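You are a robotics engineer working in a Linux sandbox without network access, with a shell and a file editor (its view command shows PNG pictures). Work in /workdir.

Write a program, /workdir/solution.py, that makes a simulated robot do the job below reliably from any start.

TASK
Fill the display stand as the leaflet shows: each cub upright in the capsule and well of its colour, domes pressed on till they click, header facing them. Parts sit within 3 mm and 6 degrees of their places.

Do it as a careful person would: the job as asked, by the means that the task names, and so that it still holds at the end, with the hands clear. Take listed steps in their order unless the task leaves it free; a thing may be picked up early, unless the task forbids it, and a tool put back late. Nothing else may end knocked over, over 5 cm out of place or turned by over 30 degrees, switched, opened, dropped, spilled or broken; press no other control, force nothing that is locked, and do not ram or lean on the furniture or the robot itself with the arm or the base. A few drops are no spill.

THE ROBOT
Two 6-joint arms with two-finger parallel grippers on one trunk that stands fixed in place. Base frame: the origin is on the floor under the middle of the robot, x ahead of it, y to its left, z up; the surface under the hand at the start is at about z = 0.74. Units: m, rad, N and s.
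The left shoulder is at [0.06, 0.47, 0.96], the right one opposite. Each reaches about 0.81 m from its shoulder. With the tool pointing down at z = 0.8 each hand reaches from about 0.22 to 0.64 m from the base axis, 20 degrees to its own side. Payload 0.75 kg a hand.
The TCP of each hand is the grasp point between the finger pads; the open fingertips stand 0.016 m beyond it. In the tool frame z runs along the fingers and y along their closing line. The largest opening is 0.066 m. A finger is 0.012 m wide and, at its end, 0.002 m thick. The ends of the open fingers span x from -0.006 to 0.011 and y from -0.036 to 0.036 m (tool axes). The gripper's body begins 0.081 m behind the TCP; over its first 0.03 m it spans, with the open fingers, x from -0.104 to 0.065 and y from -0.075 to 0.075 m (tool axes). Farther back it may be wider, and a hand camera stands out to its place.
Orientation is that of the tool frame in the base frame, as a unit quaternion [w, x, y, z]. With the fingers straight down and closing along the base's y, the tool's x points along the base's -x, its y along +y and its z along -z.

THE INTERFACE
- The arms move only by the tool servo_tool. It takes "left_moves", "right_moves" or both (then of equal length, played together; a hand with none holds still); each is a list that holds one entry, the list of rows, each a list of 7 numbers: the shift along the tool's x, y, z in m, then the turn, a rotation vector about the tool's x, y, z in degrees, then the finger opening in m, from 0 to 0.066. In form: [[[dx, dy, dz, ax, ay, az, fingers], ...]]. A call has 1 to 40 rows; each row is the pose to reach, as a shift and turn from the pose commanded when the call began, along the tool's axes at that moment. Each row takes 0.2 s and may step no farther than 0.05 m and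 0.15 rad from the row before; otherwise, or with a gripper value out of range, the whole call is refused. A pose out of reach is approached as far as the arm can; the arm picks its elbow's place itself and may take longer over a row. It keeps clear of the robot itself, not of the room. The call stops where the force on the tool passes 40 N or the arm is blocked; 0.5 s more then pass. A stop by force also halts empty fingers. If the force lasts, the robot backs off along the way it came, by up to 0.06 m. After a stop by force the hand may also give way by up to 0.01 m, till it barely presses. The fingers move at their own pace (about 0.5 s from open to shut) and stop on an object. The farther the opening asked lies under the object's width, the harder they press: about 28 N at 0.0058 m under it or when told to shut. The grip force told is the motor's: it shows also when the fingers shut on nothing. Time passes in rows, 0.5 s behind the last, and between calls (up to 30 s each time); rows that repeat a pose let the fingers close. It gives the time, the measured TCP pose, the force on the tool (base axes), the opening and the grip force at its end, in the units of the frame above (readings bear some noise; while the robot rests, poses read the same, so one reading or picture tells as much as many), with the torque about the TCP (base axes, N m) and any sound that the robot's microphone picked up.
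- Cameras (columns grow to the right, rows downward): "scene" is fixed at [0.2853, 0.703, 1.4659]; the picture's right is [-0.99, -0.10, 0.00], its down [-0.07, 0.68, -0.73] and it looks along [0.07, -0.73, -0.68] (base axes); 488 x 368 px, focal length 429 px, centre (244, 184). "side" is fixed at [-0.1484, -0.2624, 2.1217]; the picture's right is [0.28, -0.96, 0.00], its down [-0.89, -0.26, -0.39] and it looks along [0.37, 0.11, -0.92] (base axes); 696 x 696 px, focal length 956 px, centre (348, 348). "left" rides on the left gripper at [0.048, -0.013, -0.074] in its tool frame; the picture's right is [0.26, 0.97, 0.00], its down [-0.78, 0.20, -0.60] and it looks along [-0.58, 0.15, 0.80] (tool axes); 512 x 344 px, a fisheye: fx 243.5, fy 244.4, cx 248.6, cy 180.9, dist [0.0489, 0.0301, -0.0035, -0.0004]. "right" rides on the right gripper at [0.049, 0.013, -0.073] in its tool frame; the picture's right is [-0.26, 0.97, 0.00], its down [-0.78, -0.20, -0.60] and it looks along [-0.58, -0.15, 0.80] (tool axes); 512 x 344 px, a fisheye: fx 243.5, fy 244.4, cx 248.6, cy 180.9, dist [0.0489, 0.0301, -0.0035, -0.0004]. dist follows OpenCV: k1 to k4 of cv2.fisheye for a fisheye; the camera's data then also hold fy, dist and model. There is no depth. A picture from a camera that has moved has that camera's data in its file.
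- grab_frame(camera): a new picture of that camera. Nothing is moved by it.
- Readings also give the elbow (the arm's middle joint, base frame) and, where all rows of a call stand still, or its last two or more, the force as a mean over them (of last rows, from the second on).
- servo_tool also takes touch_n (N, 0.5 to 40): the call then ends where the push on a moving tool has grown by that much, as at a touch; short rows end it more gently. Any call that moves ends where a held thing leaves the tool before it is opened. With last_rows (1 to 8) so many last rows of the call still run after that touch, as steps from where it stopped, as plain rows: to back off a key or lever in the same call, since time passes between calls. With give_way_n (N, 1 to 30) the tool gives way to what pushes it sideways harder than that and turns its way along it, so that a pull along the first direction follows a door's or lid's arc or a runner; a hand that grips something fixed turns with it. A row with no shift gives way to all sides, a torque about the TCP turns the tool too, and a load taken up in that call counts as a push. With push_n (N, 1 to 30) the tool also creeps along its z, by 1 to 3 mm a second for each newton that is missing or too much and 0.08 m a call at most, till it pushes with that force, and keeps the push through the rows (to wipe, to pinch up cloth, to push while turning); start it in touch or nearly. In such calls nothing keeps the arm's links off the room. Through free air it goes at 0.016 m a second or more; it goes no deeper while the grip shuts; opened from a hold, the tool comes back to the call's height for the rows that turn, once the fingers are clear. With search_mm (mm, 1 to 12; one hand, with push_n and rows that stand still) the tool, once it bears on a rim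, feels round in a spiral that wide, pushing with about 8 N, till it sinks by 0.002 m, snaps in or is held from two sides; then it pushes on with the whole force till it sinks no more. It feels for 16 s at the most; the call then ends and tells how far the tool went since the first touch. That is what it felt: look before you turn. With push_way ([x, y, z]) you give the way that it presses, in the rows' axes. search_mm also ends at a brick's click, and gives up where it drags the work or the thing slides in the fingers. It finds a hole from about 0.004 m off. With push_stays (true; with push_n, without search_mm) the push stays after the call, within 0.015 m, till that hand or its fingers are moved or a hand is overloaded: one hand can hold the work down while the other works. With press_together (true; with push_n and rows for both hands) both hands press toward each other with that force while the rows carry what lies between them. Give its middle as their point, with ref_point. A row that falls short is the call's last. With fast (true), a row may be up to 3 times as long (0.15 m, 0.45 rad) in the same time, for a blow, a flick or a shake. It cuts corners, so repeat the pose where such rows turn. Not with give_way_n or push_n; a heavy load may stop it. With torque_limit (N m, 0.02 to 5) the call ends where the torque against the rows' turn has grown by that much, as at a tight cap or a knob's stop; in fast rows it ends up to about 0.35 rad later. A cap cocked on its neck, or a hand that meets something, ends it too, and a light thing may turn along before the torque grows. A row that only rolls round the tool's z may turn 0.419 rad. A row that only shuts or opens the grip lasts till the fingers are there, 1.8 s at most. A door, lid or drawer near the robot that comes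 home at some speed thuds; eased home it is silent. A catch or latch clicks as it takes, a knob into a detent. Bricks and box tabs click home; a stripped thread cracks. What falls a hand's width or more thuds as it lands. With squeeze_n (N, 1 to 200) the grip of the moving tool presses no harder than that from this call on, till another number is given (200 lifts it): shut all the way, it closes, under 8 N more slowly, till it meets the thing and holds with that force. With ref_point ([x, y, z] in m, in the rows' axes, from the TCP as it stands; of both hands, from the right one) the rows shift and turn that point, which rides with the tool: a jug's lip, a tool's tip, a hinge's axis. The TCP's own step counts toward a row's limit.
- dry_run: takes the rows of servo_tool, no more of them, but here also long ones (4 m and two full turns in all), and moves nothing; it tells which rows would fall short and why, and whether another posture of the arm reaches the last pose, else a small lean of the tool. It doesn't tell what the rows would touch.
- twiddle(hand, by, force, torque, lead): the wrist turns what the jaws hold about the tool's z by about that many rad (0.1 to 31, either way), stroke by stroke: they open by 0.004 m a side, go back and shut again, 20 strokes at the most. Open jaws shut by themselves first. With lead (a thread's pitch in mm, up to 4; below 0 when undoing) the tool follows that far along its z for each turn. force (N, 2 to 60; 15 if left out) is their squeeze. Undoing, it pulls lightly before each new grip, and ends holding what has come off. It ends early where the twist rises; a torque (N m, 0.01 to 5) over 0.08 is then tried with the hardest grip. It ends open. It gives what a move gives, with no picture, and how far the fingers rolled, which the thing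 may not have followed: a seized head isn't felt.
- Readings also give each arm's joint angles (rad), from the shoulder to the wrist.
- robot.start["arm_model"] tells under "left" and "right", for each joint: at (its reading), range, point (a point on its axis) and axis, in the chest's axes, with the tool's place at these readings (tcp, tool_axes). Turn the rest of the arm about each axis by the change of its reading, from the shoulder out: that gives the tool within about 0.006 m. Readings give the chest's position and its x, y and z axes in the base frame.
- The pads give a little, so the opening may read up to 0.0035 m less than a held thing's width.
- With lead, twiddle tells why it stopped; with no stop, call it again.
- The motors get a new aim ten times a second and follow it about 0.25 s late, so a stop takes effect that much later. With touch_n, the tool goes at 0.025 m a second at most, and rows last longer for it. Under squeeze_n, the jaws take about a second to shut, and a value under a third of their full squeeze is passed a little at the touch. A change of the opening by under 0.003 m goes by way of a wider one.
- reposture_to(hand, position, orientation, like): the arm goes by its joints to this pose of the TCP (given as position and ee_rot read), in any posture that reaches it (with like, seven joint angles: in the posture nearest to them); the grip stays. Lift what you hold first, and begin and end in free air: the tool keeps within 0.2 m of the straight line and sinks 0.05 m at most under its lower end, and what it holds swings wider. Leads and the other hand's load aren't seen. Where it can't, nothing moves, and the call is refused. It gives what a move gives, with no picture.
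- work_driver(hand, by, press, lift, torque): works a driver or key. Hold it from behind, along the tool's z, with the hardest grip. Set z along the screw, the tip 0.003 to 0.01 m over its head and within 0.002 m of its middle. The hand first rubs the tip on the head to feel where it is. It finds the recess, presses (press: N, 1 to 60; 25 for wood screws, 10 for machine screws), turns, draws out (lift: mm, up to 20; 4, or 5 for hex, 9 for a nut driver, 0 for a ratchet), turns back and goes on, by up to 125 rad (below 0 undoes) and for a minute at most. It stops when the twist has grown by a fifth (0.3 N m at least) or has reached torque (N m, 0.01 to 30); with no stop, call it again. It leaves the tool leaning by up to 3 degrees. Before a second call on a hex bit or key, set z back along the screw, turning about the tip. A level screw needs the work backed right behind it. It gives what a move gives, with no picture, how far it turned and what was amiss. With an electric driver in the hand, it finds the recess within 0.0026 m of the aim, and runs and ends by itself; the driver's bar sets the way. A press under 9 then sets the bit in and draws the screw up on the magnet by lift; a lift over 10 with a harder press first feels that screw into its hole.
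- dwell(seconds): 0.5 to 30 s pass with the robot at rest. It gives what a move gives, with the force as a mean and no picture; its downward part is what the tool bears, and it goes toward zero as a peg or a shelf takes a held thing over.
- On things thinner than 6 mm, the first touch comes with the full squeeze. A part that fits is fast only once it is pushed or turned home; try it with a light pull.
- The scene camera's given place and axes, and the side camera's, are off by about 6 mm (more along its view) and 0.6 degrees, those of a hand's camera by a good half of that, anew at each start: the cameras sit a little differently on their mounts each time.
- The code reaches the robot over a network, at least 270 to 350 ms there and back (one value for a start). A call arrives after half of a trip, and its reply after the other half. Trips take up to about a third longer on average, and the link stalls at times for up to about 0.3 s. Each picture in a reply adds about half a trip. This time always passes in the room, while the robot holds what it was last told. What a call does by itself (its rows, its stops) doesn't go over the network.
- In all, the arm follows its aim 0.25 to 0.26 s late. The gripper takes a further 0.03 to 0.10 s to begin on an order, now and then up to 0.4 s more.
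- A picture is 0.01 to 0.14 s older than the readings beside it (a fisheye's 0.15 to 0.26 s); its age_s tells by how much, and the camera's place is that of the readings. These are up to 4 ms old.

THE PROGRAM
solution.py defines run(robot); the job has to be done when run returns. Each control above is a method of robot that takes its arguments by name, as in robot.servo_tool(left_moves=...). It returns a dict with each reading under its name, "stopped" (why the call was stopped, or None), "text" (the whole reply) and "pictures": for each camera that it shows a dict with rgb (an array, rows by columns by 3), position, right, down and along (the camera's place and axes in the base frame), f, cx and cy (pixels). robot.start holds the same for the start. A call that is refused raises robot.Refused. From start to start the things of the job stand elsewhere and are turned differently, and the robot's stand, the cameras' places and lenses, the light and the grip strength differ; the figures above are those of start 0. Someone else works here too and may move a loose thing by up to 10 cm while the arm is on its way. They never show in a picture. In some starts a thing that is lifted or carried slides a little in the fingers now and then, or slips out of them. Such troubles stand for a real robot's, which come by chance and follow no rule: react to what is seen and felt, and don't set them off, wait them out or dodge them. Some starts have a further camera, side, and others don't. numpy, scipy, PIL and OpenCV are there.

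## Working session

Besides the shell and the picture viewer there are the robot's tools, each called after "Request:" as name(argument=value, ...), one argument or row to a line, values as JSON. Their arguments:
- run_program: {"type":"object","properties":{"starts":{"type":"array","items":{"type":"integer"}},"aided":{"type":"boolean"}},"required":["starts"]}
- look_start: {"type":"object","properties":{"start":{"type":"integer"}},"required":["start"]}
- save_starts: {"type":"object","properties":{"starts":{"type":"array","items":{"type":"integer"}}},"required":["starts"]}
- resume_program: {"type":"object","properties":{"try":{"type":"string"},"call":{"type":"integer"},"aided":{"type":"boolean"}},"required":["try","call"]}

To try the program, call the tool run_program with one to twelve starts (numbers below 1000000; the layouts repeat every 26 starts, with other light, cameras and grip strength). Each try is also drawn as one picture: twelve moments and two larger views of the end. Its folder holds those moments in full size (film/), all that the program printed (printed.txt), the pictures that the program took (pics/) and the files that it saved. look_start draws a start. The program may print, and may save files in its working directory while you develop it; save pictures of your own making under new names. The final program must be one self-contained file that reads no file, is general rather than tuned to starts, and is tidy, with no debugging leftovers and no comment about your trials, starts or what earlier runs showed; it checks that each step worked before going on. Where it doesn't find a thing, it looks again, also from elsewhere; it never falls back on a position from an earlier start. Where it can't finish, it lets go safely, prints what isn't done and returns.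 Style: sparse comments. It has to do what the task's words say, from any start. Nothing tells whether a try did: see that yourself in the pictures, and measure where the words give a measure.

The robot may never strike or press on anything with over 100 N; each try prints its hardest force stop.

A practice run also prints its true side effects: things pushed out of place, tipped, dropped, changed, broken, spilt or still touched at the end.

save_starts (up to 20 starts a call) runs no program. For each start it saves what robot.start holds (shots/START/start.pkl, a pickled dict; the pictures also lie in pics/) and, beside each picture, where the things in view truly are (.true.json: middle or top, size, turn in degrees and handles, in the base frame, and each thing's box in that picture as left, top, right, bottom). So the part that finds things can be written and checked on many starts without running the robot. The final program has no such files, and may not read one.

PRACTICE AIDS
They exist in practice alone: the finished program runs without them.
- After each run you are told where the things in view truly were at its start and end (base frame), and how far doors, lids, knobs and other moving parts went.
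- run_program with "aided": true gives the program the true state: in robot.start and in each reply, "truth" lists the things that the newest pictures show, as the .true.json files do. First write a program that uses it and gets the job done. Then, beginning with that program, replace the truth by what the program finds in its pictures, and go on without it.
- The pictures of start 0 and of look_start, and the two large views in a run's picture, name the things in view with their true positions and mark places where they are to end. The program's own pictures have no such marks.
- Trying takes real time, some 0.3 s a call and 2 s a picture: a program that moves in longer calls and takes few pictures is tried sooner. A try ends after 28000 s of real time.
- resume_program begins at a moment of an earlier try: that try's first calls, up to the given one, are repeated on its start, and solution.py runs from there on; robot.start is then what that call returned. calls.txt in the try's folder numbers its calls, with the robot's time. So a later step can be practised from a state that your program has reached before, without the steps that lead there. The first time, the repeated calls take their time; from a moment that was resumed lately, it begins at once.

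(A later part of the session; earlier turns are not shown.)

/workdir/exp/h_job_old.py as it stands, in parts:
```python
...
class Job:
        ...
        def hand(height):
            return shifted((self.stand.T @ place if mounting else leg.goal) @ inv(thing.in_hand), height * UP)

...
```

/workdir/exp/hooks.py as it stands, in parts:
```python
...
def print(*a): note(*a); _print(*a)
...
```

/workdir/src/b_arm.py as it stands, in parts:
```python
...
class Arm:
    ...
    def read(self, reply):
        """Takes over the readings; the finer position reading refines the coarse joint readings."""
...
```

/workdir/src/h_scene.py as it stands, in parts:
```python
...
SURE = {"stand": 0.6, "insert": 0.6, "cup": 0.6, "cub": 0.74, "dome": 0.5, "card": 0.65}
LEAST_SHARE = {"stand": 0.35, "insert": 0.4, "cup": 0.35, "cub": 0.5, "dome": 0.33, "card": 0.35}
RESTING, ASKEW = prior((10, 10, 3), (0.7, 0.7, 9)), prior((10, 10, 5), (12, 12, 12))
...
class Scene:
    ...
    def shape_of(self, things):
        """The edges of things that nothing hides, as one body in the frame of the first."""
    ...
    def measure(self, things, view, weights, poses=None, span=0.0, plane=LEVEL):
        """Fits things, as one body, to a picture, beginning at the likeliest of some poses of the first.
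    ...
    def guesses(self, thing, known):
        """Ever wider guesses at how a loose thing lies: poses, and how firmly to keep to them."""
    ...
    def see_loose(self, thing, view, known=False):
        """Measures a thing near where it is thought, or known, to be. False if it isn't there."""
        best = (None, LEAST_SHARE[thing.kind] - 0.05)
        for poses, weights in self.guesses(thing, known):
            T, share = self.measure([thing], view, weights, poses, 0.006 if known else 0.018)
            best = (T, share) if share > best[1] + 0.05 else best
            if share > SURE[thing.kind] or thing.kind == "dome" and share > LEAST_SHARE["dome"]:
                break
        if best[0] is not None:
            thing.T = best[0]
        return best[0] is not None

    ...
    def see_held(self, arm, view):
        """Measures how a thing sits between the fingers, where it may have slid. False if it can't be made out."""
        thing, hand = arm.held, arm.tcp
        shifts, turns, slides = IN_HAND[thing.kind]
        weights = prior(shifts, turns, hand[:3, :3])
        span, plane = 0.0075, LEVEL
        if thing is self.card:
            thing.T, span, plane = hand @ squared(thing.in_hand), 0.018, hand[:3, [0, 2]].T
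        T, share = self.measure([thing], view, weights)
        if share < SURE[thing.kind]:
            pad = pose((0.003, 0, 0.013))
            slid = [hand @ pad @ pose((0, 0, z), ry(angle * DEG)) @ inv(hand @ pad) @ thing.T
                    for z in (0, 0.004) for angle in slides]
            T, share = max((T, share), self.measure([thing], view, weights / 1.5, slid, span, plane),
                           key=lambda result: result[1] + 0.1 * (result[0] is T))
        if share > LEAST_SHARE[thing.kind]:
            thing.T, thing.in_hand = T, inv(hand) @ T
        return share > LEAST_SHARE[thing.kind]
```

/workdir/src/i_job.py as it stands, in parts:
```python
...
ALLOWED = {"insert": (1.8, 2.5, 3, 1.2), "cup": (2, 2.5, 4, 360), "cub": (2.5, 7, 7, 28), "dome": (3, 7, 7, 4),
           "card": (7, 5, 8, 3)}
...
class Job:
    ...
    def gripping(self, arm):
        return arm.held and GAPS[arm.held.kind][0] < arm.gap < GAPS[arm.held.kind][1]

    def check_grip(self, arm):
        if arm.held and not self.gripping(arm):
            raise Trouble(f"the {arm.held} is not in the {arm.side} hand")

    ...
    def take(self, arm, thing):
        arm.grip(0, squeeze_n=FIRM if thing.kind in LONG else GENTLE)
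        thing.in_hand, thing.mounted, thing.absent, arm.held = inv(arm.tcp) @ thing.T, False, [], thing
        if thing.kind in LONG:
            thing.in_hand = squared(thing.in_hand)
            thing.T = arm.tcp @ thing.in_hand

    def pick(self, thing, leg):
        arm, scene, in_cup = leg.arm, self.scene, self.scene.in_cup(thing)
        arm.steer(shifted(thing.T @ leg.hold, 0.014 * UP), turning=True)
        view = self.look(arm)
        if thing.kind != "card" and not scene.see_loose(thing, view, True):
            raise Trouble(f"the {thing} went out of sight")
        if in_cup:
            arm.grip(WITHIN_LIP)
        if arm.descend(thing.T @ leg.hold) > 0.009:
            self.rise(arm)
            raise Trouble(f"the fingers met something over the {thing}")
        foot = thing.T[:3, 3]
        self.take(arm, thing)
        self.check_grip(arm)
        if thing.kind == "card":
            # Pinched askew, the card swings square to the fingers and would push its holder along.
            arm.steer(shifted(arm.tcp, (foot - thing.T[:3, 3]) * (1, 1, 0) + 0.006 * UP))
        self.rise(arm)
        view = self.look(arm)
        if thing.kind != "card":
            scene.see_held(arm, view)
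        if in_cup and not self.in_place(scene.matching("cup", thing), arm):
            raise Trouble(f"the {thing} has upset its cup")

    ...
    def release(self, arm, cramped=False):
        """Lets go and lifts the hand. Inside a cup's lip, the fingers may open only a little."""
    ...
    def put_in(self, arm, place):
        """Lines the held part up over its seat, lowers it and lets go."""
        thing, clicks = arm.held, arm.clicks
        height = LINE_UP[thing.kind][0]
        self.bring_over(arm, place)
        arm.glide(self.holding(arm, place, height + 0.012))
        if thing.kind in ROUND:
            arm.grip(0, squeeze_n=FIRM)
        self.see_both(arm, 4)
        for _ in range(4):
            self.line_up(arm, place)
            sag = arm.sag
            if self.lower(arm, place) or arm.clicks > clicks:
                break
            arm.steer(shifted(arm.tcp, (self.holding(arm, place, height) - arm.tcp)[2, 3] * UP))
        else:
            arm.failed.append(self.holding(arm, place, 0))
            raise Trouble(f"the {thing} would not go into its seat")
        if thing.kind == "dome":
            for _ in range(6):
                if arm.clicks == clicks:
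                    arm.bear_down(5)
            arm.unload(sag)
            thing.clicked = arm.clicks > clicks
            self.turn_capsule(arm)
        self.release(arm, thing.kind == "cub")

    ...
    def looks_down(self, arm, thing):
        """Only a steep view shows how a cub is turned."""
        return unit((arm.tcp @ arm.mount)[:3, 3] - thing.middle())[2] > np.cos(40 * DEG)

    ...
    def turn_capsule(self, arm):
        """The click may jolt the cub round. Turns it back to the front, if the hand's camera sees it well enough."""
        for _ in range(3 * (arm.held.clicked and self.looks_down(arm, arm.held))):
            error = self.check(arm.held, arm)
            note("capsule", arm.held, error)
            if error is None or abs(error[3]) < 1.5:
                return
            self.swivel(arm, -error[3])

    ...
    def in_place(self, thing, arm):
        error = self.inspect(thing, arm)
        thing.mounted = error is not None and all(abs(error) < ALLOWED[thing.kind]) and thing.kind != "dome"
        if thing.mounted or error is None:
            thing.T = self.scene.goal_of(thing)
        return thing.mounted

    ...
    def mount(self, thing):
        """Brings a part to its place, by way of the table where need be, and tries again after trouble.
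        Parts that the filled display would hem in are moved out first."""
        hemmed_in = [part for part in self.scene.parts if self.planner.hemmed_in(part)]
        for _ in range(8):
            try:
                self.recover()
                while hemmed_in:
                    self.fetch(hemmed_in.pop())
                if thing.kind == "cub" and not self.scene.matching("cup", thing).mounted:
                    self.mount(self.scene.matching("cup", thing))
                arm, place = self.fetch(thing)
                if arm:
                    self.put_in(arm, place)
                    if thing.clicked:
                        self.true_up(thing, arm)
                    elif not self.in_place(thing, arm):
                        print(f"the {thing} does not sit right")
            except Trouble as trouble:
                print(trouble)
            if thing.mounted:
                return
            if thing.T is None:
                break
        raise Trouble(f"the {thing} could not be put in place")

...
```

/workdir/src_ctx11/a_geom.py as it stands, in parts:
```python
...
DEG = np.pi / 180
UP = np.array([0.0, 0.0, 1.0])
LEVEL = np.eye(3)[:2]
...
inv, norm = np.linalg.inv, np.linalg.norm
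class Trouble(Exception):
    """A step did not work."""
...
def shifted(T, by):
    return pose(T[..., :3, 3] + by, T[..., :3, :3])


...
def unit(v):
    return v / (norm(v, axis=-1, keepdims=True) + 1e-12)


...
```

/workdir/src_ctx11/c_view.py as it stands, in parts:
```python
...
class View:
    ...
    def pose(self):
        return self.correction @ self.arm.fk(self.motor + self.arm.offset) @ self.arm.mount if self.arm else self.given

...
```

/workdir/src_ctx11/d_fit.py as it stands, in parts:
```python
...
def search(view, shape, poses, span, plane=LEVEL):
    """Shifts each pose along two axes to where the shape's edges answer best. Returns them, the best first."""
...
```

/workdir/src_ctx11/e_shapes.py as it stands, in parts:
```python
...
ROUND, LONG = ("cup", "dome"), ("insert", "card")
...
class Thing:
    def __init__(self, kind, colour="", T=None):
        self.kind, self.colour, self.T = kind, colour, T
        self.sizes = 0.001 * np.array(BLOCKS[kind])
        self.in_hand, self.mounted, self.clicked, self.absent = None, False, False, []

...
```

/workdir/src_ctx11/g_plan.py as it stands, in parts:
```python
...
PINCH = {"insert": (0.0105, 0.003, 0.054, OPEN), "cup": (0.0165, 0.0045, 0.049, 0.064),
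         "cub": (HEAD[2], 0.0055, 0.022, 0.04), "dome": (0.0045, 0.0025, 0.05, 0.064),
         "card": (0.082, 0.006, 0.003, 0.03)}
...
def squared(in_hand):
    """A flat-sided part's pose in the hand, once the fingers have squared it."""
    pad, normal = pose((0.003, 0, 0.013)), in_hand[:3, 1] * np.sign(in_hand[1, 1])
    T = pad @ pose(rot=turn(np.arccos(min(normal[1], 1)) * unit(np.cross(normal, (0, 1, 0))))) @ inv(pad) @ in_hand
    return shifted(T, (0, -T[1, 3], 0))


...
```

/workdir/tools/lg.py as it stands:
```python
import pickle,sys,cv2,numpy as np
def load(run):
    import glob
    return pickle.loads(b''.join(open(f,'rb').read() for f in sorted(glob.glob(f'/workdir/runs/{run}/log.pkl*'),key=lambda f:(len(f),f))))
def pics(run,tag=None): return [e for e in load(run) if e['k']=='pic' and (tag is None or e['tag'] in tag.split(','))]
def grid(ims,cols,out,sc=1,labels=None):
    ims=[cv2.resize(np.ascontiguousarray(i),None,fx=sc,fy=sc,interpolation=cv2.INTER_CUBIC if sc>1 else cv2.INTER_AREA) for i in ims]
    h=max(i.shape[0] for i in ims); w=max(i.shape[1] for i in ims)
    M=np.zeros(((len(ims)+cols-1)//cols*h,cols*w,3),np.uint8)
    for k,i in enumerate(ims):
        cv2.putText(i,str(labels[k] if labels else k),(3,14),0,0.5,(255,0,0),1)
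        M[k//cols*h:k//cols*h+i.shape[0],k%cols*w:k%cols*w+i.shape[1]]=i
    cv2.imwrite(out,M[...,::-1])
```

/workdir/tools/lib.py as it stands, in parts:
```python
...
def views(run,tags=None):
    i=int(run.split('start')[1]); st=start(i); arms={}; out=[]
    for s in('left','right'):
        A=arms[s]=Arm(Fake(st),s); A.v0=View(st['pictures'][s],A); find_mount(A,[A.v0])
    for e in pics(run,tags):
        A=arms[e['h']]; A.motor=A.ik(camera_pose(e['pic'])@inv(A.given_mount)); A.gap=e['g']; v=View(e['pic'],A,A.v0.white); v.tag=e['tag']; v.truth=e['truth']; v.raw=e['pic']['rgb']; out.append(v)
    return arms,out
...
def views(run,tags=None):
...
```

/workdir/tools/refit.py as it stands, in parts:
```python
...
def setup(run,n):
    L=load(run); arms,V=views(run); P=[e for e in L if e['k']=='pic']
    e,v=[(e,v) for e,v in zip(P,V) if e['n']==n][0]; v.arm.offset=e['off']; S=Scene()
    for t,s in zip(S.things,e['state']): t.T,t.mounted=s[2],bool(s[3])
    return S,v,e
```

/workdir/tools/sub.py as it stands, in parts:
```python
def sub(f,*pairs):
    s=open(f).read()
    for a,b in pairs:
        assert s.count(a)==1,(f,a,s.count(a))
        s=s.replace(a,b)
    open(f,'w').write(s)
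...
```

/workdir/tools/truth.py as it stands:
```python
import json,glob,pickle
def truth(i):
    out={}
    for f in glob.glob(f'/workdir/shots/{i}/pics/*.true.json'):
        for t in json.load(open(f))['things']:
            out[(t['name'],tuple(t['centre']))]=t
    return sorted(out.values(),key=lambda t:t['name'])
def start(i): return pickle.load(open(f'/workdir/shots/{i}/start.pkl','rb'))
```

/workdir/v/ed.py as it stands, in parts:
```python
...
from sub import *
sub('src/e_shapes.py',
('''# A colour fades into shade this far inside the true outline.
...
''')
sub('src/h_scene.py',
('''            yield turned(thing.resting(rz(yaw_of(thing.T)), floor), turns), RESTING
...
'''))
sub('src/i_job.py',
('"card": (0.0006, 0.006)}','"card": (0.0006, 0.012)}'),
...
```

View /workdir/v/a.png

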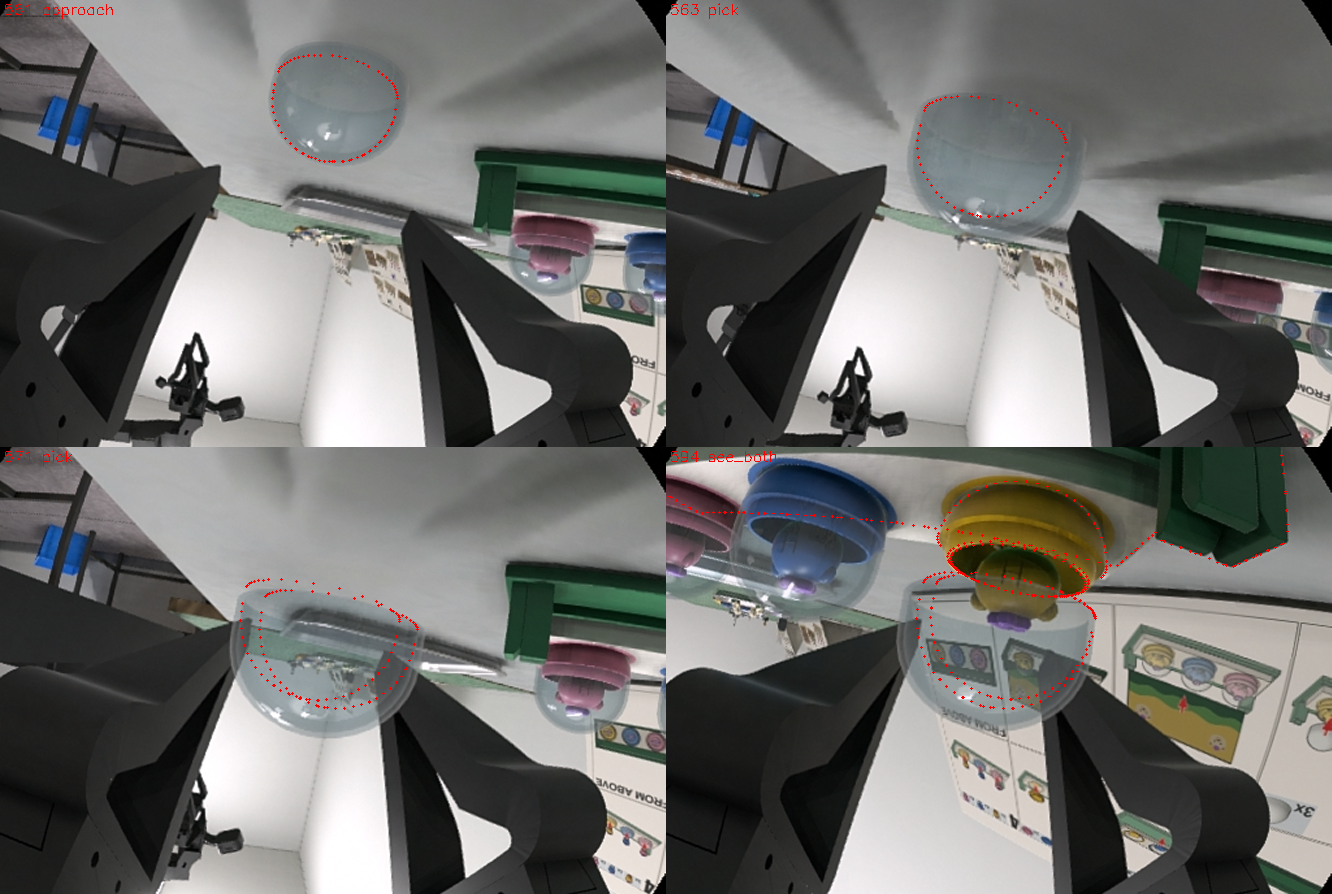

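```bash
cd /workdir && cat src/d_fit.py; sed -n 1,75p src/c_view.py; cat tools/refit.py
```

```text
# ---------------------------------------------------------------- fitting shapes to edges

class Edge:
    """Model points where an image falls outwards, has a thin ridge, or steps either way."""

    def __init__(self, image, points, along, outward, kind="fall"):
        self.image, self.points, self.kind = image, np.asarray(points, float), kind
        self.along, self.outward = (np.broadcast_to(v, self.points.shape) for v in (along, outward))

    def only(self, keep):
        return Edge(self.image, self.points[keep], self.along[keep], self.outward[keep], self.kind)

    def moved(self, T):
        return Edge(self.image, apply(T, self.points), self.along @ T[:3, :3].T, self.outward @ T[:3, :3].T, self.kind)

    def seen(self, lens, C):
        uv, ahead, out = (lens.project(apply(C, self.points + 1e-4 * d)) for d in (0, self.along, self.outward))
        normal = unit((ahead - uv)[:, ::-1] * (1, -1))
        return uv, normal * np.where(((out - uv) * normal).sum(1) < 0, -1, 1)[:, None]


def joined(edges):
    groups = {}
    for edge in edges:
        groups.setdefault((edge.image, edge.kind), []).append((edge.points, edge.along, edge.outward))
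    return [Edge(image, *map(np.concatenate, zip(*parts)), kind) for (image, kind), parts in groups.items()]


def straight(image, a, b, outward, count, margin=0.08, kind="fall"):
    a, b = np.asarray(a, float), np.asarray(b, float)
    return Edge(image, a + np.linspace(margin, 1 - margin, count)[:, None] * (b - a), unit(b - a), outward, kind)


def around(count):
    a = np.linspace(0, 2 * np.pi, count, endpoint=False)
    return np.c_[np.cos(a), np.sin(a), 0 * a]


def circle(image, centre, radius, count, kind="fall"):
    out = around(count)
    return Edge(image, centre + radius * out, np.cross(UP, out), out, kind)


def lathe(profile, count=72):
    return np.concatenate([r * around(count) + z * UP for r, z in profile])


def outline(image, cloud, eye, count, kind="fall"):
    """The silhouette of a convex cloud of points."""
    view = unit(cloud.mean(0) - eye)
    side = unit(np.cross(view, np.eye(3)[np.abs(view).argmin()]))
    out = around(count) @ np.array([side, np.cross(view, side), view])
    rays = cloud - eye
    points = cloud[((rays @ out.T) / (rays @ view)[:, None]).argmax(0)]
    along = np.cross(view, out)
    return Edge(image, points, along, unit(np.cross(along, points - eye)), kind)


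def box_outline(image, boxes, eye, spacing, least, kind="fall"):
    """The silhouette of boxes, each given by two corners."""
    edges = []
    for box, along, (i, j) in itertools.product(boxes, range(3), np.ndindex(2, 2)):
        u, v = (along + 1) % 3, (along + 2) % 3
        out = np.zeros(3)
        out[[u, v]] = 2 * i - 1, 2 * j - 1
        ends = box.copy()
        ends[:, u], ends[:, v] = box[i, u], box[j, v]
        if ((eye - ends[0]) * out > 0).sum() == 1:
            count = max(int(norm((ends[1] - ends[0]) / spacing)) + 1, least)
            edges.append(straight(image, *ends, out, count, 0.5 / count, kind))
    edge = joined(edges)[0]
    reach = (boxes[:, :, None] - eye) / (edge.points + 0.0003 * edge.outward - eye + 1e-12)
    return edge.only(~(reach.min(1).max(-1) < reach.max(1).min(-1)).any(0))


def lumps_outline(names, centres, radii, eye):
    """The silhouettes of each colour in a cluster of ellipsoids."""
    edges, origins = [], (eye - centres) / radii
    for name, centre, radius, e in zip(names, centres, radii, origins):
        side = unit(np.cross(e, np.eye(3)[np.abs(e).argmin()]))
        ring = around(int(8 + 2600 * radius.max())) @ np.array([side, np.cross(unit(e), side), e])
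        ring = e / (e @ e) + np.sqrt(max(1 - 1 / (e @ e), 0)) * ring
        points, out = centre + radius * ring, unit(ring / radius)
        rays = (points + 0.0003 * out - eye)[:, None] / radii
        nearest = -(rays * origins).sum(-1) / (rays * rays).sum(-1)
        covered = (norm(origins + nearest[..., None] * rays, axis=-1) < 1) & ((nearest < 1) | (names == name))
        if name:
            edges.append(Edge(name, points, np.cross(out, points - eye), out).only(~covered.any(1)))
    return joined(edges)


def response(view, edge, uv, normal, width):
    image = view.image(edge.image, 0.6 * width)
    inner, outer = (sample(image, uv + s * width * normal) for s in (-1.5, 1.5))
    if edge.kind == "ridge":
        return 2 * sample(image, uv) - inner - outer
    return inner - outer if edge.kind == "fall" else np.abs(inner - outer)


def trace(view, edges, C, reach, masked=True):
    """Finds the edges within reach pixels. Returns model points, found places, normals and how many were in view."""
    steps = np.arange(-reach - 2, reach + 2.01, 0.5)
    found, in_view = [], 0
    for edge in edges:
        uv, normal = edge.seen(view.lens, C)
        line = uv[:, None] + normal[:, None] * steps[:, None]
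        profile = sample(view.image(edge.image), line, cv2.INTER_CUBIC)
        order = 2 if edge.kind == "ridge" else 1
        gain = -5 * ndimage.gaussian_filter1d(profile, 1.0 + order, axis=1, order=order, mode="nearest")
        gain = np.abs(gain) if edge.kind == "step" else gain
        k = (gain * np.exp(-0.5 * (steps / reach) ** 2))[:, 4:-4].argmax(1) + 4
        a, b, c = (gain[np.arange(len(k)), k + d] for d in (-1, 0, 1))
        shift = steps[k] + 0.25 * np.clip((c - a) / np.maximum(2 * b - a - c, 1e-6), -2, 2)
        place = uv + normal * shift[:, None]
        clear = view.clear(uv) & view.clear(place) if masked else view.lens.inside(uv)
        good = clear & (b > 0.025) & (b > 0.93 * np.maximum(a, c))
        found.append((edge.points[good], place[good], normal[good]))
        in_view += clear.sum()
    return (*map(np.concatenate, zip(*found)), in_view)


def misses(lens, C, traced):
    points, place, normal = traced[:3]
    return ((lens.project(apply(C, points)) - place) * normal).sum(1)


def softened(miss, scale):
    """Residuals whose squares sum to a Cauchy loss, so that stray edges count little."""
    return np.sign(miss) * scale * np.sqrt(np.log1p((miss / scale) ** 2))


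def solve(residuals, count, rounds=12):
    return least_squares(residuals, np.zeros(count), x_scale=0.01, method="lm",
                         max_nfev=rounds * (count + 1), xtol=1e-4, ftol=1e-4).x


def finger_edges(gap):
    corners = 0.001 * np.array([(-1.46, 0, 16.45), (8.27, 0, 16.35), (-21.42, 5.44, -40),
                                (8.27, 2.31, 16.35), (15.73, 17.52, -20)])
    edges = []
    for side in (-1, 1):
        a, b, c, d, e = finger_points(corners, gap, side)
        edges += [straight("dark", a, a + 0.76 * (c - a), (-1, 0, 0), 16), straight("dark", a, b, UP, 7, 0.25),
                  straight("dark", d, d + 0.9 * (e - d), (0, side, 0), 14, 0.11)]
    return joined(edges)


def find_mount(arm, views):
    """Sets where the hand camera truly sits, from the fingertips in its pictures."""
    lens, C = views[0].lens, inv(arm.given_mount)
    shifts = 0.001 * np.array(list(itertools.product(range(-8, 9), range(-8, 9), range(-16, 17))))
    score = 0
    for edge in finger_edges(views[0].gap):
        uv = lens.project(apply(C, edge.points) - shifts[:, None])
        score += np.clip(response(views[0], edge, uv, edge.seen(lens, C)[1], 1.5), -0.3, 0.3).sum(1)
    x = np.r_[shifts[score.argmax()], 0, 0, 0]
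    for reach in (4, 3, 2):
        traced = [trace(view, finger_edges(view.gap), inv(twist(x)) @ C, reach, False) for view in views]
        x = x + solve(lambda d: np.concatenate([softened(misses(lens, inv(twist(x + d)) @ C, t), reach / 5)
                                                for t in traced] + [(x + d) / 0.02]), 6)
    arm.mount = arm.given_mount @ twist(x)


def search(view, shape, poses, span, plane=LEVEL):
    """Shifts each pose along two axes to where the shape's edges answer best. Returns them, the best first."""
    step = max(0.0015, span / 12)
    ticks = np.arange(-span, span + step / 2, step)
    shifts, to_camera, found = np.stack(np.meshgrid(ticks, ticks), -1).reshape(-1, 2) @ plane, inv(view.pose), []
    for T in poses:
        C, score = to_camera @ T, np.zeros(len(shifts))
        width = float(np.clip(np.round(1.6 * step * view.lens.focal[0] / norm(C[:3, 3])) / 2, 1, 4))
        for edge in shape(inv(C)[:3, 3]):
            uv = view.lens.project(apply(C, edge.points) + (shifts @ to_camera[:3, :3].T)[:, None])
            gain = np.clip(response(view, edge, uv, edge.seen(view.lens, C)[1], width), -0.15, 0.15)
            score += (gain * view.clear(uv)).sum(1)
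        found.append((score.max(), shifted(T, shifts[score.argmax()])))
    return [T for _, T in sorted(found, key=lambda item: -item[0])]


def prior(shift, rotation, axes=np.eye(3)):
    """Weights for a pose that is expected within so many mm along, and degrees about, three axes."""
    return np.kron(np.eye(2), axes.T) / np.r_[0.001 * np.array(shift), DEG * np.array(rotation)][:, None]


def fit(views, shapes, poses, weights, reaches=(5, 3, 2)):
    """Refines the poses of shapes on the edges, each held to its first pose by its weights. Views after the first may
    be a little off their places. Returns for each shape its pose, the share of its edges that fit, and those traced."""
    hub = pose(poses[0][:3, 3])
    weights = 0.7 * block_diag(*weights, *[prior((5, 5, 5), (1, 1, 1))] * (len(views) - 1))
    cameras, x = [inv(view.pose) for view in views], np.zeros(6 * (len(poses) + len(views) - 1))

    def sightings(x):
        x = x.reshape(-1, 6)
        slips = [np.eye(4)] + [hub @ twist(d) @ inv(hub) for d in x[len(poses):]]
        return [(view, shape, C @ slip @ displaced(T, d))
                for shape, T, d in zip(shapes, poses, x) for view, C, slip in zip(views, cameras, slips)]

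    def all_misses(x):
        return [misses(view.lens, C, t) for (view, _, C), t in zip(sightings(x), traced)]

    for reach in reaches:
        traced = [trace(view, shape(inv(C)[:3, 3]), C, reach) for view, shape, C in sightings(x)]
        x = x + solve(lambda d: np.r_[softened(np.concatenate(all_misses(x + d)), reach / 4), weights @ (x + d)], len(x))
    counts = np.reshape([(np.exp(-miss ** 2).sum(), t[3]) for miss, t in zip(all_misses(x), traced)], (len(poses), -1, 2))
    return [(displaced(T, d), hits / max(seen, 20), t)
            for T, d, (hits, seen), t in zip(poses, x.reshape(-1, 6), counts.sum(1), traced[::len(views)])]


# ---------------------------------------------------------------- pictures

def camera_pose(picture):
    u, _, v = np.linalg.svd(np.c_[picture["right"], picture["down"], picture["along"]])
    return pose(picture["position"], u @ v)


def sample(image, uv, how=cv2.INTER_LINEAR):
    points = np.asarray(uv, np.float32).reshape(-1, 2)
    padded = np.zeros((-(-len(points) // 1024) * 1024 or 1024, 2), np.float32)
    padded[:len(points)] = points
    out = cv2.remap(image, padded.reshape(-1, 1024, 2), None, how, borderMode=cv2.BORDER_REPLICATE)
    return out.reshape((-1,) + image.shape[2:])[:len(points)].reshape(uv.shape[:-1] + image.shape[2:])


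class Lens:
    def __init__(self, picture):
        self.size = np.array(picture["rgb"].shape[1::-1])
        self.focal = np.array([picture["f"], picture.get("fy", picture["f"])])
        self.centre = np.array([picture["cx"], picture["cy"]])
        self.fisheye = picture.get("model") == "fisheye"
        if self.fisheye:
            self.angles = np.linspace(0, 1.6, 1601)
            self.radii = self.angles * np.polyval(np.r_[picture["dist"][::-1], 1], self.angles ** 2)

    def project(self, points):
        if not self.fisheye:
            return self.centre + self.focal * points[..., :2] / np.maximum(points[..., 2:], 1e-6)
        off = np.hypot(points[..., 0], points[..., 1]) + 1e-12
        radius = np.interp(np.arctan2(off, points[..., 2]), self.angles, self.radii)
        return self.centre + self.focal * points[..., :2] * (radius / off)[..., None]

    def rays(self, uv):
        xy = (np.asarray(uv, float) - self.centre) / self.focal
        radius = norm(xy, axis=-1, keepdims=True) + 1e-12
        angle = np.interp(radius, self.radii, self.angles) if self.fisheye else np.arctan(radius)
        return np.concatenate([np.sin(angle) * xy / radius, np.cos(angle)], -1)

    def inside(self, uv):
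        within = ((uv > 1) & (uv < self.size - 2)).all(-1)
        return within & (norm(uv - self.centre, axis=-1) < 1.12 * self.focal[0])


HUES = {"pink": 336, "blue": 214, "yellow": 47, "green": 145, "purple": 283}
COLOURS = ("pink", "blue", "yellow")
CHROMA = np.array([[1, 0], [-0.5, 0.866], [-0.5, -0.866]], np.float32)
# Two convex pieces of a finger: x, distance outside the opening, z.
FINGER = 0.001 * np.array([
    [(-1.5, 0, 16.4), (8.3, 0, 16.4), (8.3, 2.3, 16.4), (-1.5, 2.3, 16.4),
     (-27, 6, -56), (23, 6, -56), (23, 33, -56), (-27, 33, -56)],
    [(19, 5, -36), (19, 24, -36), (29, 5, -47), (29, 26, -47), (31, 6, -54), (31, 28, -54),
     (-27, 6, -70), (24, 40, -70)]])


def finger_points(points, gap, side):
    return (np.asarray(points) + (0, gap / 2, 0)) * (1, side, 1)


class View:
    """One picture, white-balanced on the grey table, with the place it was taken from."""

    def __init__(self, picture, arm=None, white=None):
        self.lens, self.arm, self.given, self.correction = Lens(picture), arm, camera_pose(picture), np.eye(4)
        if arm:
            self.gap, self.motor = arm.gap, arm.ik(self.given @ inv(arm.given_mount))
            if np.abs(self.motor - arm.motor).max() > 0.01:
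                self.motor = arm.motor
        self.white = self.table_colour(picture["rgb"]) if white is None else white
        self.rgb = picture["rgb"].astype(np.float32) / self.white.astype(np.float32)

    @property
    def pose(self):
        return self.correction @ self.arm.fk(self.motor + self.arm.offset) @ self.arm.mount if self.arm else self.given
exec(open('/workdir/tools/lib.py').read())
def setup(run,n):
    L=load(run); arms,V=views(run); P=[e for e in L if e['k']=='pic']
    e,v=[(e,v) for e,v in zip(P,V) if e['n']==n][0]; v.arm.offset=e['off']; S=Scene()
    for t,s in zip(S.things,e['state']): t.T,t.mounted=s[2],bool(s[3])
    return S,v,e
```

```bash
cd /workdir && export OMP_NUM_THREADS=1 && cat > tools/gaps.py <<'EOF'
exec(open('/workdir/tools/lib.py').read())
S=Scene(); R={}
for f in sorted(glob.glob('/workdir/v/slim_%s.pkl'%sys.argv[1])):
    L=pickle.load(open(f,'rb'))
    for i,e in enumerate(L):
        if e['k']=='pic' and e['tag']=='pick' and e.get('held') is not None:
            k=S.things[e['held']].kind
            if k in ROUND:
                sh=[g['share'] for g in L[i:i+4] if g['k']=='fit' and g['n']==e['n']]
                R.setdefault(k,[]).append('%.1f/%.0f'%(e['g']*1000,100*max(sh)))
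for k in R: print(k,' '.join(sorted(R[k])))
EOF
python3 tools/gaps.py '040*'; python3 tools/gaps.py '03[67]*'
```

```text
cup 46.2/77 46.4/69 46.4/90 46.6/66 46.6/84 46.7/67 46.7/74 46.7/83 46.7/88 46.8/74 46.9/61 46.9/79 47.1/89 47.5/77 47.6/73 47.6/83 47.7/78 47.8/92 47.9/84 47.9/85 47.9/89 48.0/77 48.0/78 48.0/79 48.1/61 48.1/73 48.3/79
dome 44.5/15 47.7/82 48.0/58 48.0/94 48.1/68 48.1/68 48.1/74 48.4/61 48.4/93 48.5/67 48.5/76 48.7/65 48.7/86 48.8/58 48.8/74 48.9/59 48.9/64 49.0/54 49.0/63 49.0/69 49.0/72 49.0/79 49.1/68 49.3/71 49.3/86 49.4/66 49.5/65 49.5/67
cup 45.7/85 45.9/83 46.0/77 46.0/82 46.0/84 46.0/84 46.0/85 46.0/90 46.1/75 46.1/90 46.2/62 46.2/65 46.2/72 46.3/68 46.4/66 46.4/75 46.5/84 46.5/88 46.5/90 46.6/83 46.7/78 46.7/94 46.8/65 46.8/66 46.8/69 46.8/84 46.8/96 46.9/64 46.9/70 46.9/94 47.0/72 47.0/75 47.0/76 47.0/86 47.1/67 47.1/71 47.1/71 47.1/76 47.1/79 47.1/83 47.1/84 47.1/89 47.2/59 47.2/61 47.2/63 47.2/71 47.2/72 47.2/83 47.2/85 47.3/62 47.3/78 47.3/95 47.4/73 47.4/75 47.4/85 47.4/86 47.4/92 47.5/71 47.6/73
dome 47.1/51 47.1/79 47.2/70 47.2/77 47.3/43 47.3/68 47.3/97 47.4/97 47.5/48 47.5/97 47.6/70 47.6/77 47.7/46 47.7/59 47.7/66 47.7/75 47.7/99 47.8/43 47.8/53 47.8/61 47.8/63 47.8/66 47.9/38 48.0/36 48.0/73 48.1/97 48.2/84 48.2/97 48.4/59 48.4/75 48.4/90 48.5/47 48.5/58 48.5/66 48.5/91 48.6/51 48.6/62 48.6/68 48.6/71 48.6/75 48.6/83 48.7/57 48.7/72 48.7/76 48.8/65 48.8/66 48.8/96 48.9/56 48.9/56 48.9/77
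```

```bash
cd /workdir && export OMP_NUM_THREADS=1 && sed -n 76,121p src/c_view.py && cat > /tmp/t1.py <<'EOF'
exec(open('/workdir/tools/refit.py').read())
for n,p in ((561,(.382,-.031,.74)),(563,(.382,-.031,.74)),(571,(.384,-.030,.786)),(594,(.611,.042,.790))):
    S,v,e=setup('040_start22',n); d=S.things[10]; way=unit((np.array(p)-v.pose[:3,3])*(1,1,0))
    print(n,'elev %.0f'%(np.arcsin(-unit(np.array(p)+.01*UP-v.pose[:3,3])[2])/DEG))
    for s in (-8,-4,0,4,8,12,16):
        T0=pose(np.array(p)+s*.001*way); T,sh=S.measure([d],v,RESTING,[T0])
        print('  ',s,(1000*(T[:3,3]-p)).round(1),'%.2f'%sh)
    for lift in (0,.006,-.006):
        T=search(v,S.shape_of([d]),[pose(np.array(p)+lift*UP)],.018)[0]; T2,sh=S.measure([d],v,RESTING,[T]); print('  search',lift,(1000*(T[:3,3]-p)).round(1),(1000*(T2[:3,3]-p)).round(1),'%.2f'%sh)
EOF
python3 /tmp/t1.py
```

```text
    def project(self, points):
        return self.lens.project(apply(inv(self.pose), points))

    def on_level(self, uv, z):
        camera = self.pose
        rays = self.lens.rays(uv) @ camera[:3, :3].T
        return camera[:3, 3] + rays * ((z - camera[2, 3]) / np.minimum(rays[..., 2], -1e-3))[..., None]

    def table_colour(self, rgb):
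        x, y = np.meshgrid(np.arange(0.22, 0.7, 0.01), np.arange(-0.5, 0.55, 0.01))
        uv = self.project(np.stack([x, y, 0 * x + TABLE], -1).reshape(-1, 3))
        pixels = sample(rgb.astype(np.float32), uv[self.clear(uv)]) + 1
        pixels = pixels[pixels.sum(1) > np.percentile(pixels.sum(1), 35)]
        return np.median(pixels / pixels.mean(1, keepdims=True), 0) * np.percentile(pixels.mean(1), 35)

    def fingers(self):
        mask = np.zeros(self.lens.size[::-1], np.uint8)
        s = np.linspace(0, 1, 7)[:, None, None, None]
        for piece, side in itertools.product(FINGER, (-1, 1)):
            corners = apply(inv(self.arm.mount), finger_points(piece, self.gap, side))
            chords = self.lens.project(s * corners + (1 - s) * corners[:, None]).round().astype(np.int32)
            for i, j, k in itertools.combinations(range(len(piece)), 3):
                cv2.fillPoly(mask, [np.r_[chords[:, i, j], chords[:, j, k], chords[:, k, i]]], 255)
        return cv2.dilate(mask, np.ones((5, 5), np.uint8))

    def clear(self, uv):
        """Which picture points are neither outside nor behind the fingers."""
        inside = self.lens.inside(uv)
        return inside & (sample(self.fingers, uv) < 128) if self.arm else inside

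    @functools.lru_cache(40)
    def image(self, name, blur=0):
        """How much each pixel shows of a colour, of light, of darkness or of a dome's bluish haze."""
        if blur:
            return cv2.GaussianBlur(self.image(name), (0, 0), blur)
        light = self.rgb @ np.full(3, 1 / 3, np.float32)
        if name in HUES:
            chroma = self.rgb @ (CHROMA @ rz(HUES[name] * DEG)[:2, :2]).astype(np.float32)
            return np.maximum(chroma[..., 0] - np.abs(chroma[..., 1]), 0) / (cv2.blur(light, (25, 25)) + 0.25)
        if name == "glass":
            tint = (self.rgb - light[..., None]) / (light[..., None] + 0.1) - np.float32([-0.05, 0.02, 0.03])
            return np.minimum(light, 0.65) - 0.2 * np.log(norm(cv2.GaussianBlur(tint, (0, 0), 0.8), axis=-1) + 0.03)
        red, green, blue = np.moveaxis(self.rgb, -1, 0)
        return {"light": light, "dark": -light, "green-red": green - 1.7 * red, "no blue": -blue}[name]
561 elev 28
   -8 [ 0.6 -5.7  0.7] 0.11
   -4 [ 1.3 -6.5  1.9] 0.28
   0 [ 1.1 -5.   1.1] 0.14
   4 [ 0.9 -3.1  5.5] 0.63
   8 [ 0.9 -3.   5.6] 0.64
   12 [ 1.2 -5.   5.2] 0.59
   16 [ 1.3 -5.2  5.1] 0.58
  search 0 [  6. -18.   0.] [  4.1 -13.8   2.2] 0.35
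  search 0.006 [ 1.5 -3.   6. ] [ 1.  -3.5  5.6] 0.56
  search -0.006 [  0. -18.  -6.] [  1.1 -13.1  -1.8] 0.30
563 elev 18
   -8 [ 0.8 -0.7  1.1] 0.14
   -4 [ 0.8 -0.2  1. ] 0.14
   0 [ 0.8 -0.4  1. ] 0.14
   4 [ 0.5 -0.8  1.6] 0.15
   8 [  1.3 -12.6   0.2] 0.34
   12 [  0.8 -14.3  -0.2] 0.34
   16 [  0.8 -14.4  -0.2] 0.37
  search 0 [  0.  -13.5   0. ] [  0.8 -14.4  -0.2] 0.33
  search 0.006 [ 1.5 -3.   6. ] [ 1.5 -2.1  6.5] 0.39
  search -0.006 [ -3. -18.  -6.] [ -2.  -18.6  -5.4] 0.11
571 elev 7
   -8 [-0.1  6.   0.1] 0.05
   -4 [-5.6 11.5 -0.4] 0.12
   0 [ 1.  -0.7  0.9] 0.10
   4 [ 3.2 -8.7  2.3] 0.41
   8 [ 1.7 -9.4  2.3] 0.35
   12 [  2.5 -11.9   1.5] 0.29
   16 [  3.  -12.3   1.2] 0.26
  search 0 [  6.  -16.5   0. ] [ 2.7 -5.5  3.7] 0.47
  search 0.006 [  0. -15.   6.] [  1.  -13.9   6.9] 0.39
  search -0.006 [18.  9. -6.] [18.7  5.6 -7.3] 0.20
594 elev 9
   -8 [-3.9  5.4 -0.7] 0.20
   -4 [ 0.1  0.3 -1.7] 0.18
   0 [ 1.  -1.9 -1.3] 0.16
   4 [ 0.9 -1.7  0.3] 0.15
   8 [ 3.1 -3.9  2.2] 0.28
   12 [ 7.  -5.8  1.8] 0.43
   16 [ 7.1 -6.1  1.4] 0.43
  search 0 [ -7.5 -13.5   0. ] [ -6.4 -15.6   0.6] 0.41
  search 0.006 [ 0.  -1.5  6. ] [ 1.3 -2.1  5.8] 0.67
  search -0.006 [-15.  18.  -6.] [-14.2  17.4  -6.7] 0.17
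```

```bash
cd /workdir && export OMP_NUM_THREADS=1 && python3 - <<'EOF'
import sys; sys.path.insert(0,'tools')
from sub import *
sub('src/h_scene.py',
('''        for poses, weights in self.guesses(thing, known):
            T, share''','''        for poses, weights in self.guesses(thing, known):
            if thing.kind == "dome" and weights is ASKEW and best[0] is not None:
                break
            T, share'''),
('''            if share > SURE[thing.kind] or thing.kind == "dome" and share > LEAST_SHARE["dome"]:
''','''            if share > SURE[thing.kind]:
'''),
('''        span, plane = 0.0075, LEVEL
        if thing is self.card:
            thing.T, span, plane = hand @ squared(thing.in_hand), 0.018, hand[:3, [0, 2]].T
''','''        span, plane = 0.0075, LEVEL
        if thing is self.card:
            thing.T, span, plane = hand @ squared(thing.in_hand), 0.018, hand[:3, [0, 2]].T
        elif thing.kind == "dome":
            thing.T, span, plane = shifted(thing.T, -thing.in_hand[1, 3] * hand[:3, 1]), 0.015, hand[:3, [0, 2]].T
'''))
sub('src/i_job.py',
('''        self.take(arm, thing)
        self.check_grip(arm)
        if thing.kind == "card":
''','''        self.take(arm, thing)
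        if not self.gripping(arm) or thing.kind == "dome" and arm.gap < PINCH["dome"][2] - 0.0035:
            arm.failed.append(arm.tcp)
            self.release(arm, in_cup)
            raise Trouble(f"the fingers got no good hold of the {thing}")
        if thing.kind == "card":
'''),
('''            thing.clicked = arm.clicks > clicks
            self.turn_capsule(arm)
''','''            if arm.clicks == clicks:
                raise Trouble(f"the {thing} did not click")
            self.turn_capsule(arm)
'''),
('3 * (arm.held.clicked and self.looks_down(arm, arm.held))','3 * self.looks_down(arm, arm.held)'),
('''                    if thing.clicked:
''','''                    if thing.kind == "dome":
'''),
(''' and all(abs(error) < ALLOWED[thing.kind]) and thing.kind != "dome"''',''' and all(abs(error) < ALLOWED[thing.kind])'''))
sub('src/e_shapes.py',('self.in_hand, self.mounted, self.clicked, self.absent = None, False, False, []','self.in_hand, self.mounted, self.absent = None, False, []'))
EOF
grep -n clicked src/*.py tools/*.py exp/hooks.py; ./build.sh exp/hooks.py exp/e11.py
cat > /tmp/t2.py <<'EOF'
exec(open('/workdir/tools/lib.py').read())
for run in sys.argv[1:]:
    L=load(run); arms,V=views(run); P=[e for e in L if e['k']=='pic']; out=[]
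    for e,v in zip(P,V):
        if e.get('held') in (8,9,10) and e['tag'] in('pick','see_both','set_down'):
            S=Scene()
            for t,s in zip(S.things,e['state']): t.T,t.mounted=s[2],bool(s[3])
            a=v.arm; a.offset=e['off']; a.motor=v.motor; d=a.held=S.things[e['held']]; d.in_hand=inv(a.tcp)@d.T
            old=[g for g in L if g['k']=='fit' and g['n']==e['n'] and g['i']==e['held']]; o=max(old,key=lambda g:g['share']+.1*(g is old[0]))
            sh=[]; m=S.measure; S.measure=lambda *x,**k:(lambda r:(sh.append(r[1]),r)[1])(m(*x,**k))
            ok=S.see_held(a,v); dd=1000*norm((d.T-o['T'])[:3,3])
            if dd>.4 or o['share']<.5: out.append('%d:%.0f>%.0f(%.1f,y%.1f)'%(e['n'],100*o['share'],100*max(sh),dd,1000*d.in_hand[1,3]))
    print(run,' '.join(out))
EOF
(python3 /tmp/t2.py 040_start22 040_start30 040_start61 037_start17 037_start21 > /tmp/a.txt 2>&1 &  python3 /tmp/t2.py 040_start64 040_start69 037_start23 037_start35 037_start38 037_start46 > /tmp/b.txt 2>&1; wait); cat /tmp/a.txt /tmp/b.txt
```

```text
040_start22 500:51>53(0.4,y0.7) 525:38>49(1.1,y-0.8) 529:62>62(0.9,y-1.1) 531:58>59(1.2,y0.3) 534:48>49(0.7,y-0.3) 571:11>50(13.7,y0.5) 573:11>49(10.5,y0.3) 582:17>54(15.3,y0.6) 585:26>44(13.6,y0.1) 587:37>44(11.1,y0.8) 590:41>65(13.2,y0.2) 592:39>61(8.0,y0.2) 594:40>68(8.0,y0.1) 597:29>55(13.3,y0.0) 636:37>38(0.2,y-0.9)
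040_start30 438:46>47(0.0,y-0.5)
040_start61 310:57>57(0.5,y0.3) 313:38>49(1.0,y-0.0) 316:48>54(0.1,y0.4) 334:65>61(2.2,y0.2) 365:49>52(0.1,y-0.8)
037_start17 456:48>55(0.1,y0.2) 486:52>53(1.7,y0.9) 492:64>47(2.4,y-0.5) 518:42>52(0.1,y-0.3)
037_start21 288:45>45(0.0,y0.2) 309:56>59(1.0,y0.3) 313:42>51(0.3,y0.9) 340:62>65(2.8,y-0.5) 349:59>57(0.7,y1.0)
040_start64 369:44>45(0.0,y0.6) 406:50>48(0.1,y0.2) 415:68>61(0.5,y1.0) 444:57>55(0.6,y0.5) 449:51>57(0.7,y0.2)
040_start69 530:48>47(0.4,y-0.6) 532:62>50(2.4,y0.1) 536:58>57(0.6,y-0.0) 565:45>49(0.0,y0.0)
037_start23 54:61>68(0.5,y0.2) 303:47>46(0.1,y1.2) 306:41>42(0.1,y1.3) 308:47>47(0.1,y1.3) 311:38>42(0.3,y-0.8) 332:52>49(0.5,y-0.6) 362:45>46(0.1,y0.5)
037_start35 379:49>49(2.6,y0.2) 407:63>61(1.4,y0.0) 436:44>48(0.0,y-0.1)
037_start38 310:53>54(2.2,y0.8)
037_start46 333:40>56(1.5,y0.1) 362:39>36(0.8,y0.1) 365:48>49(0.1,y0.2)
```

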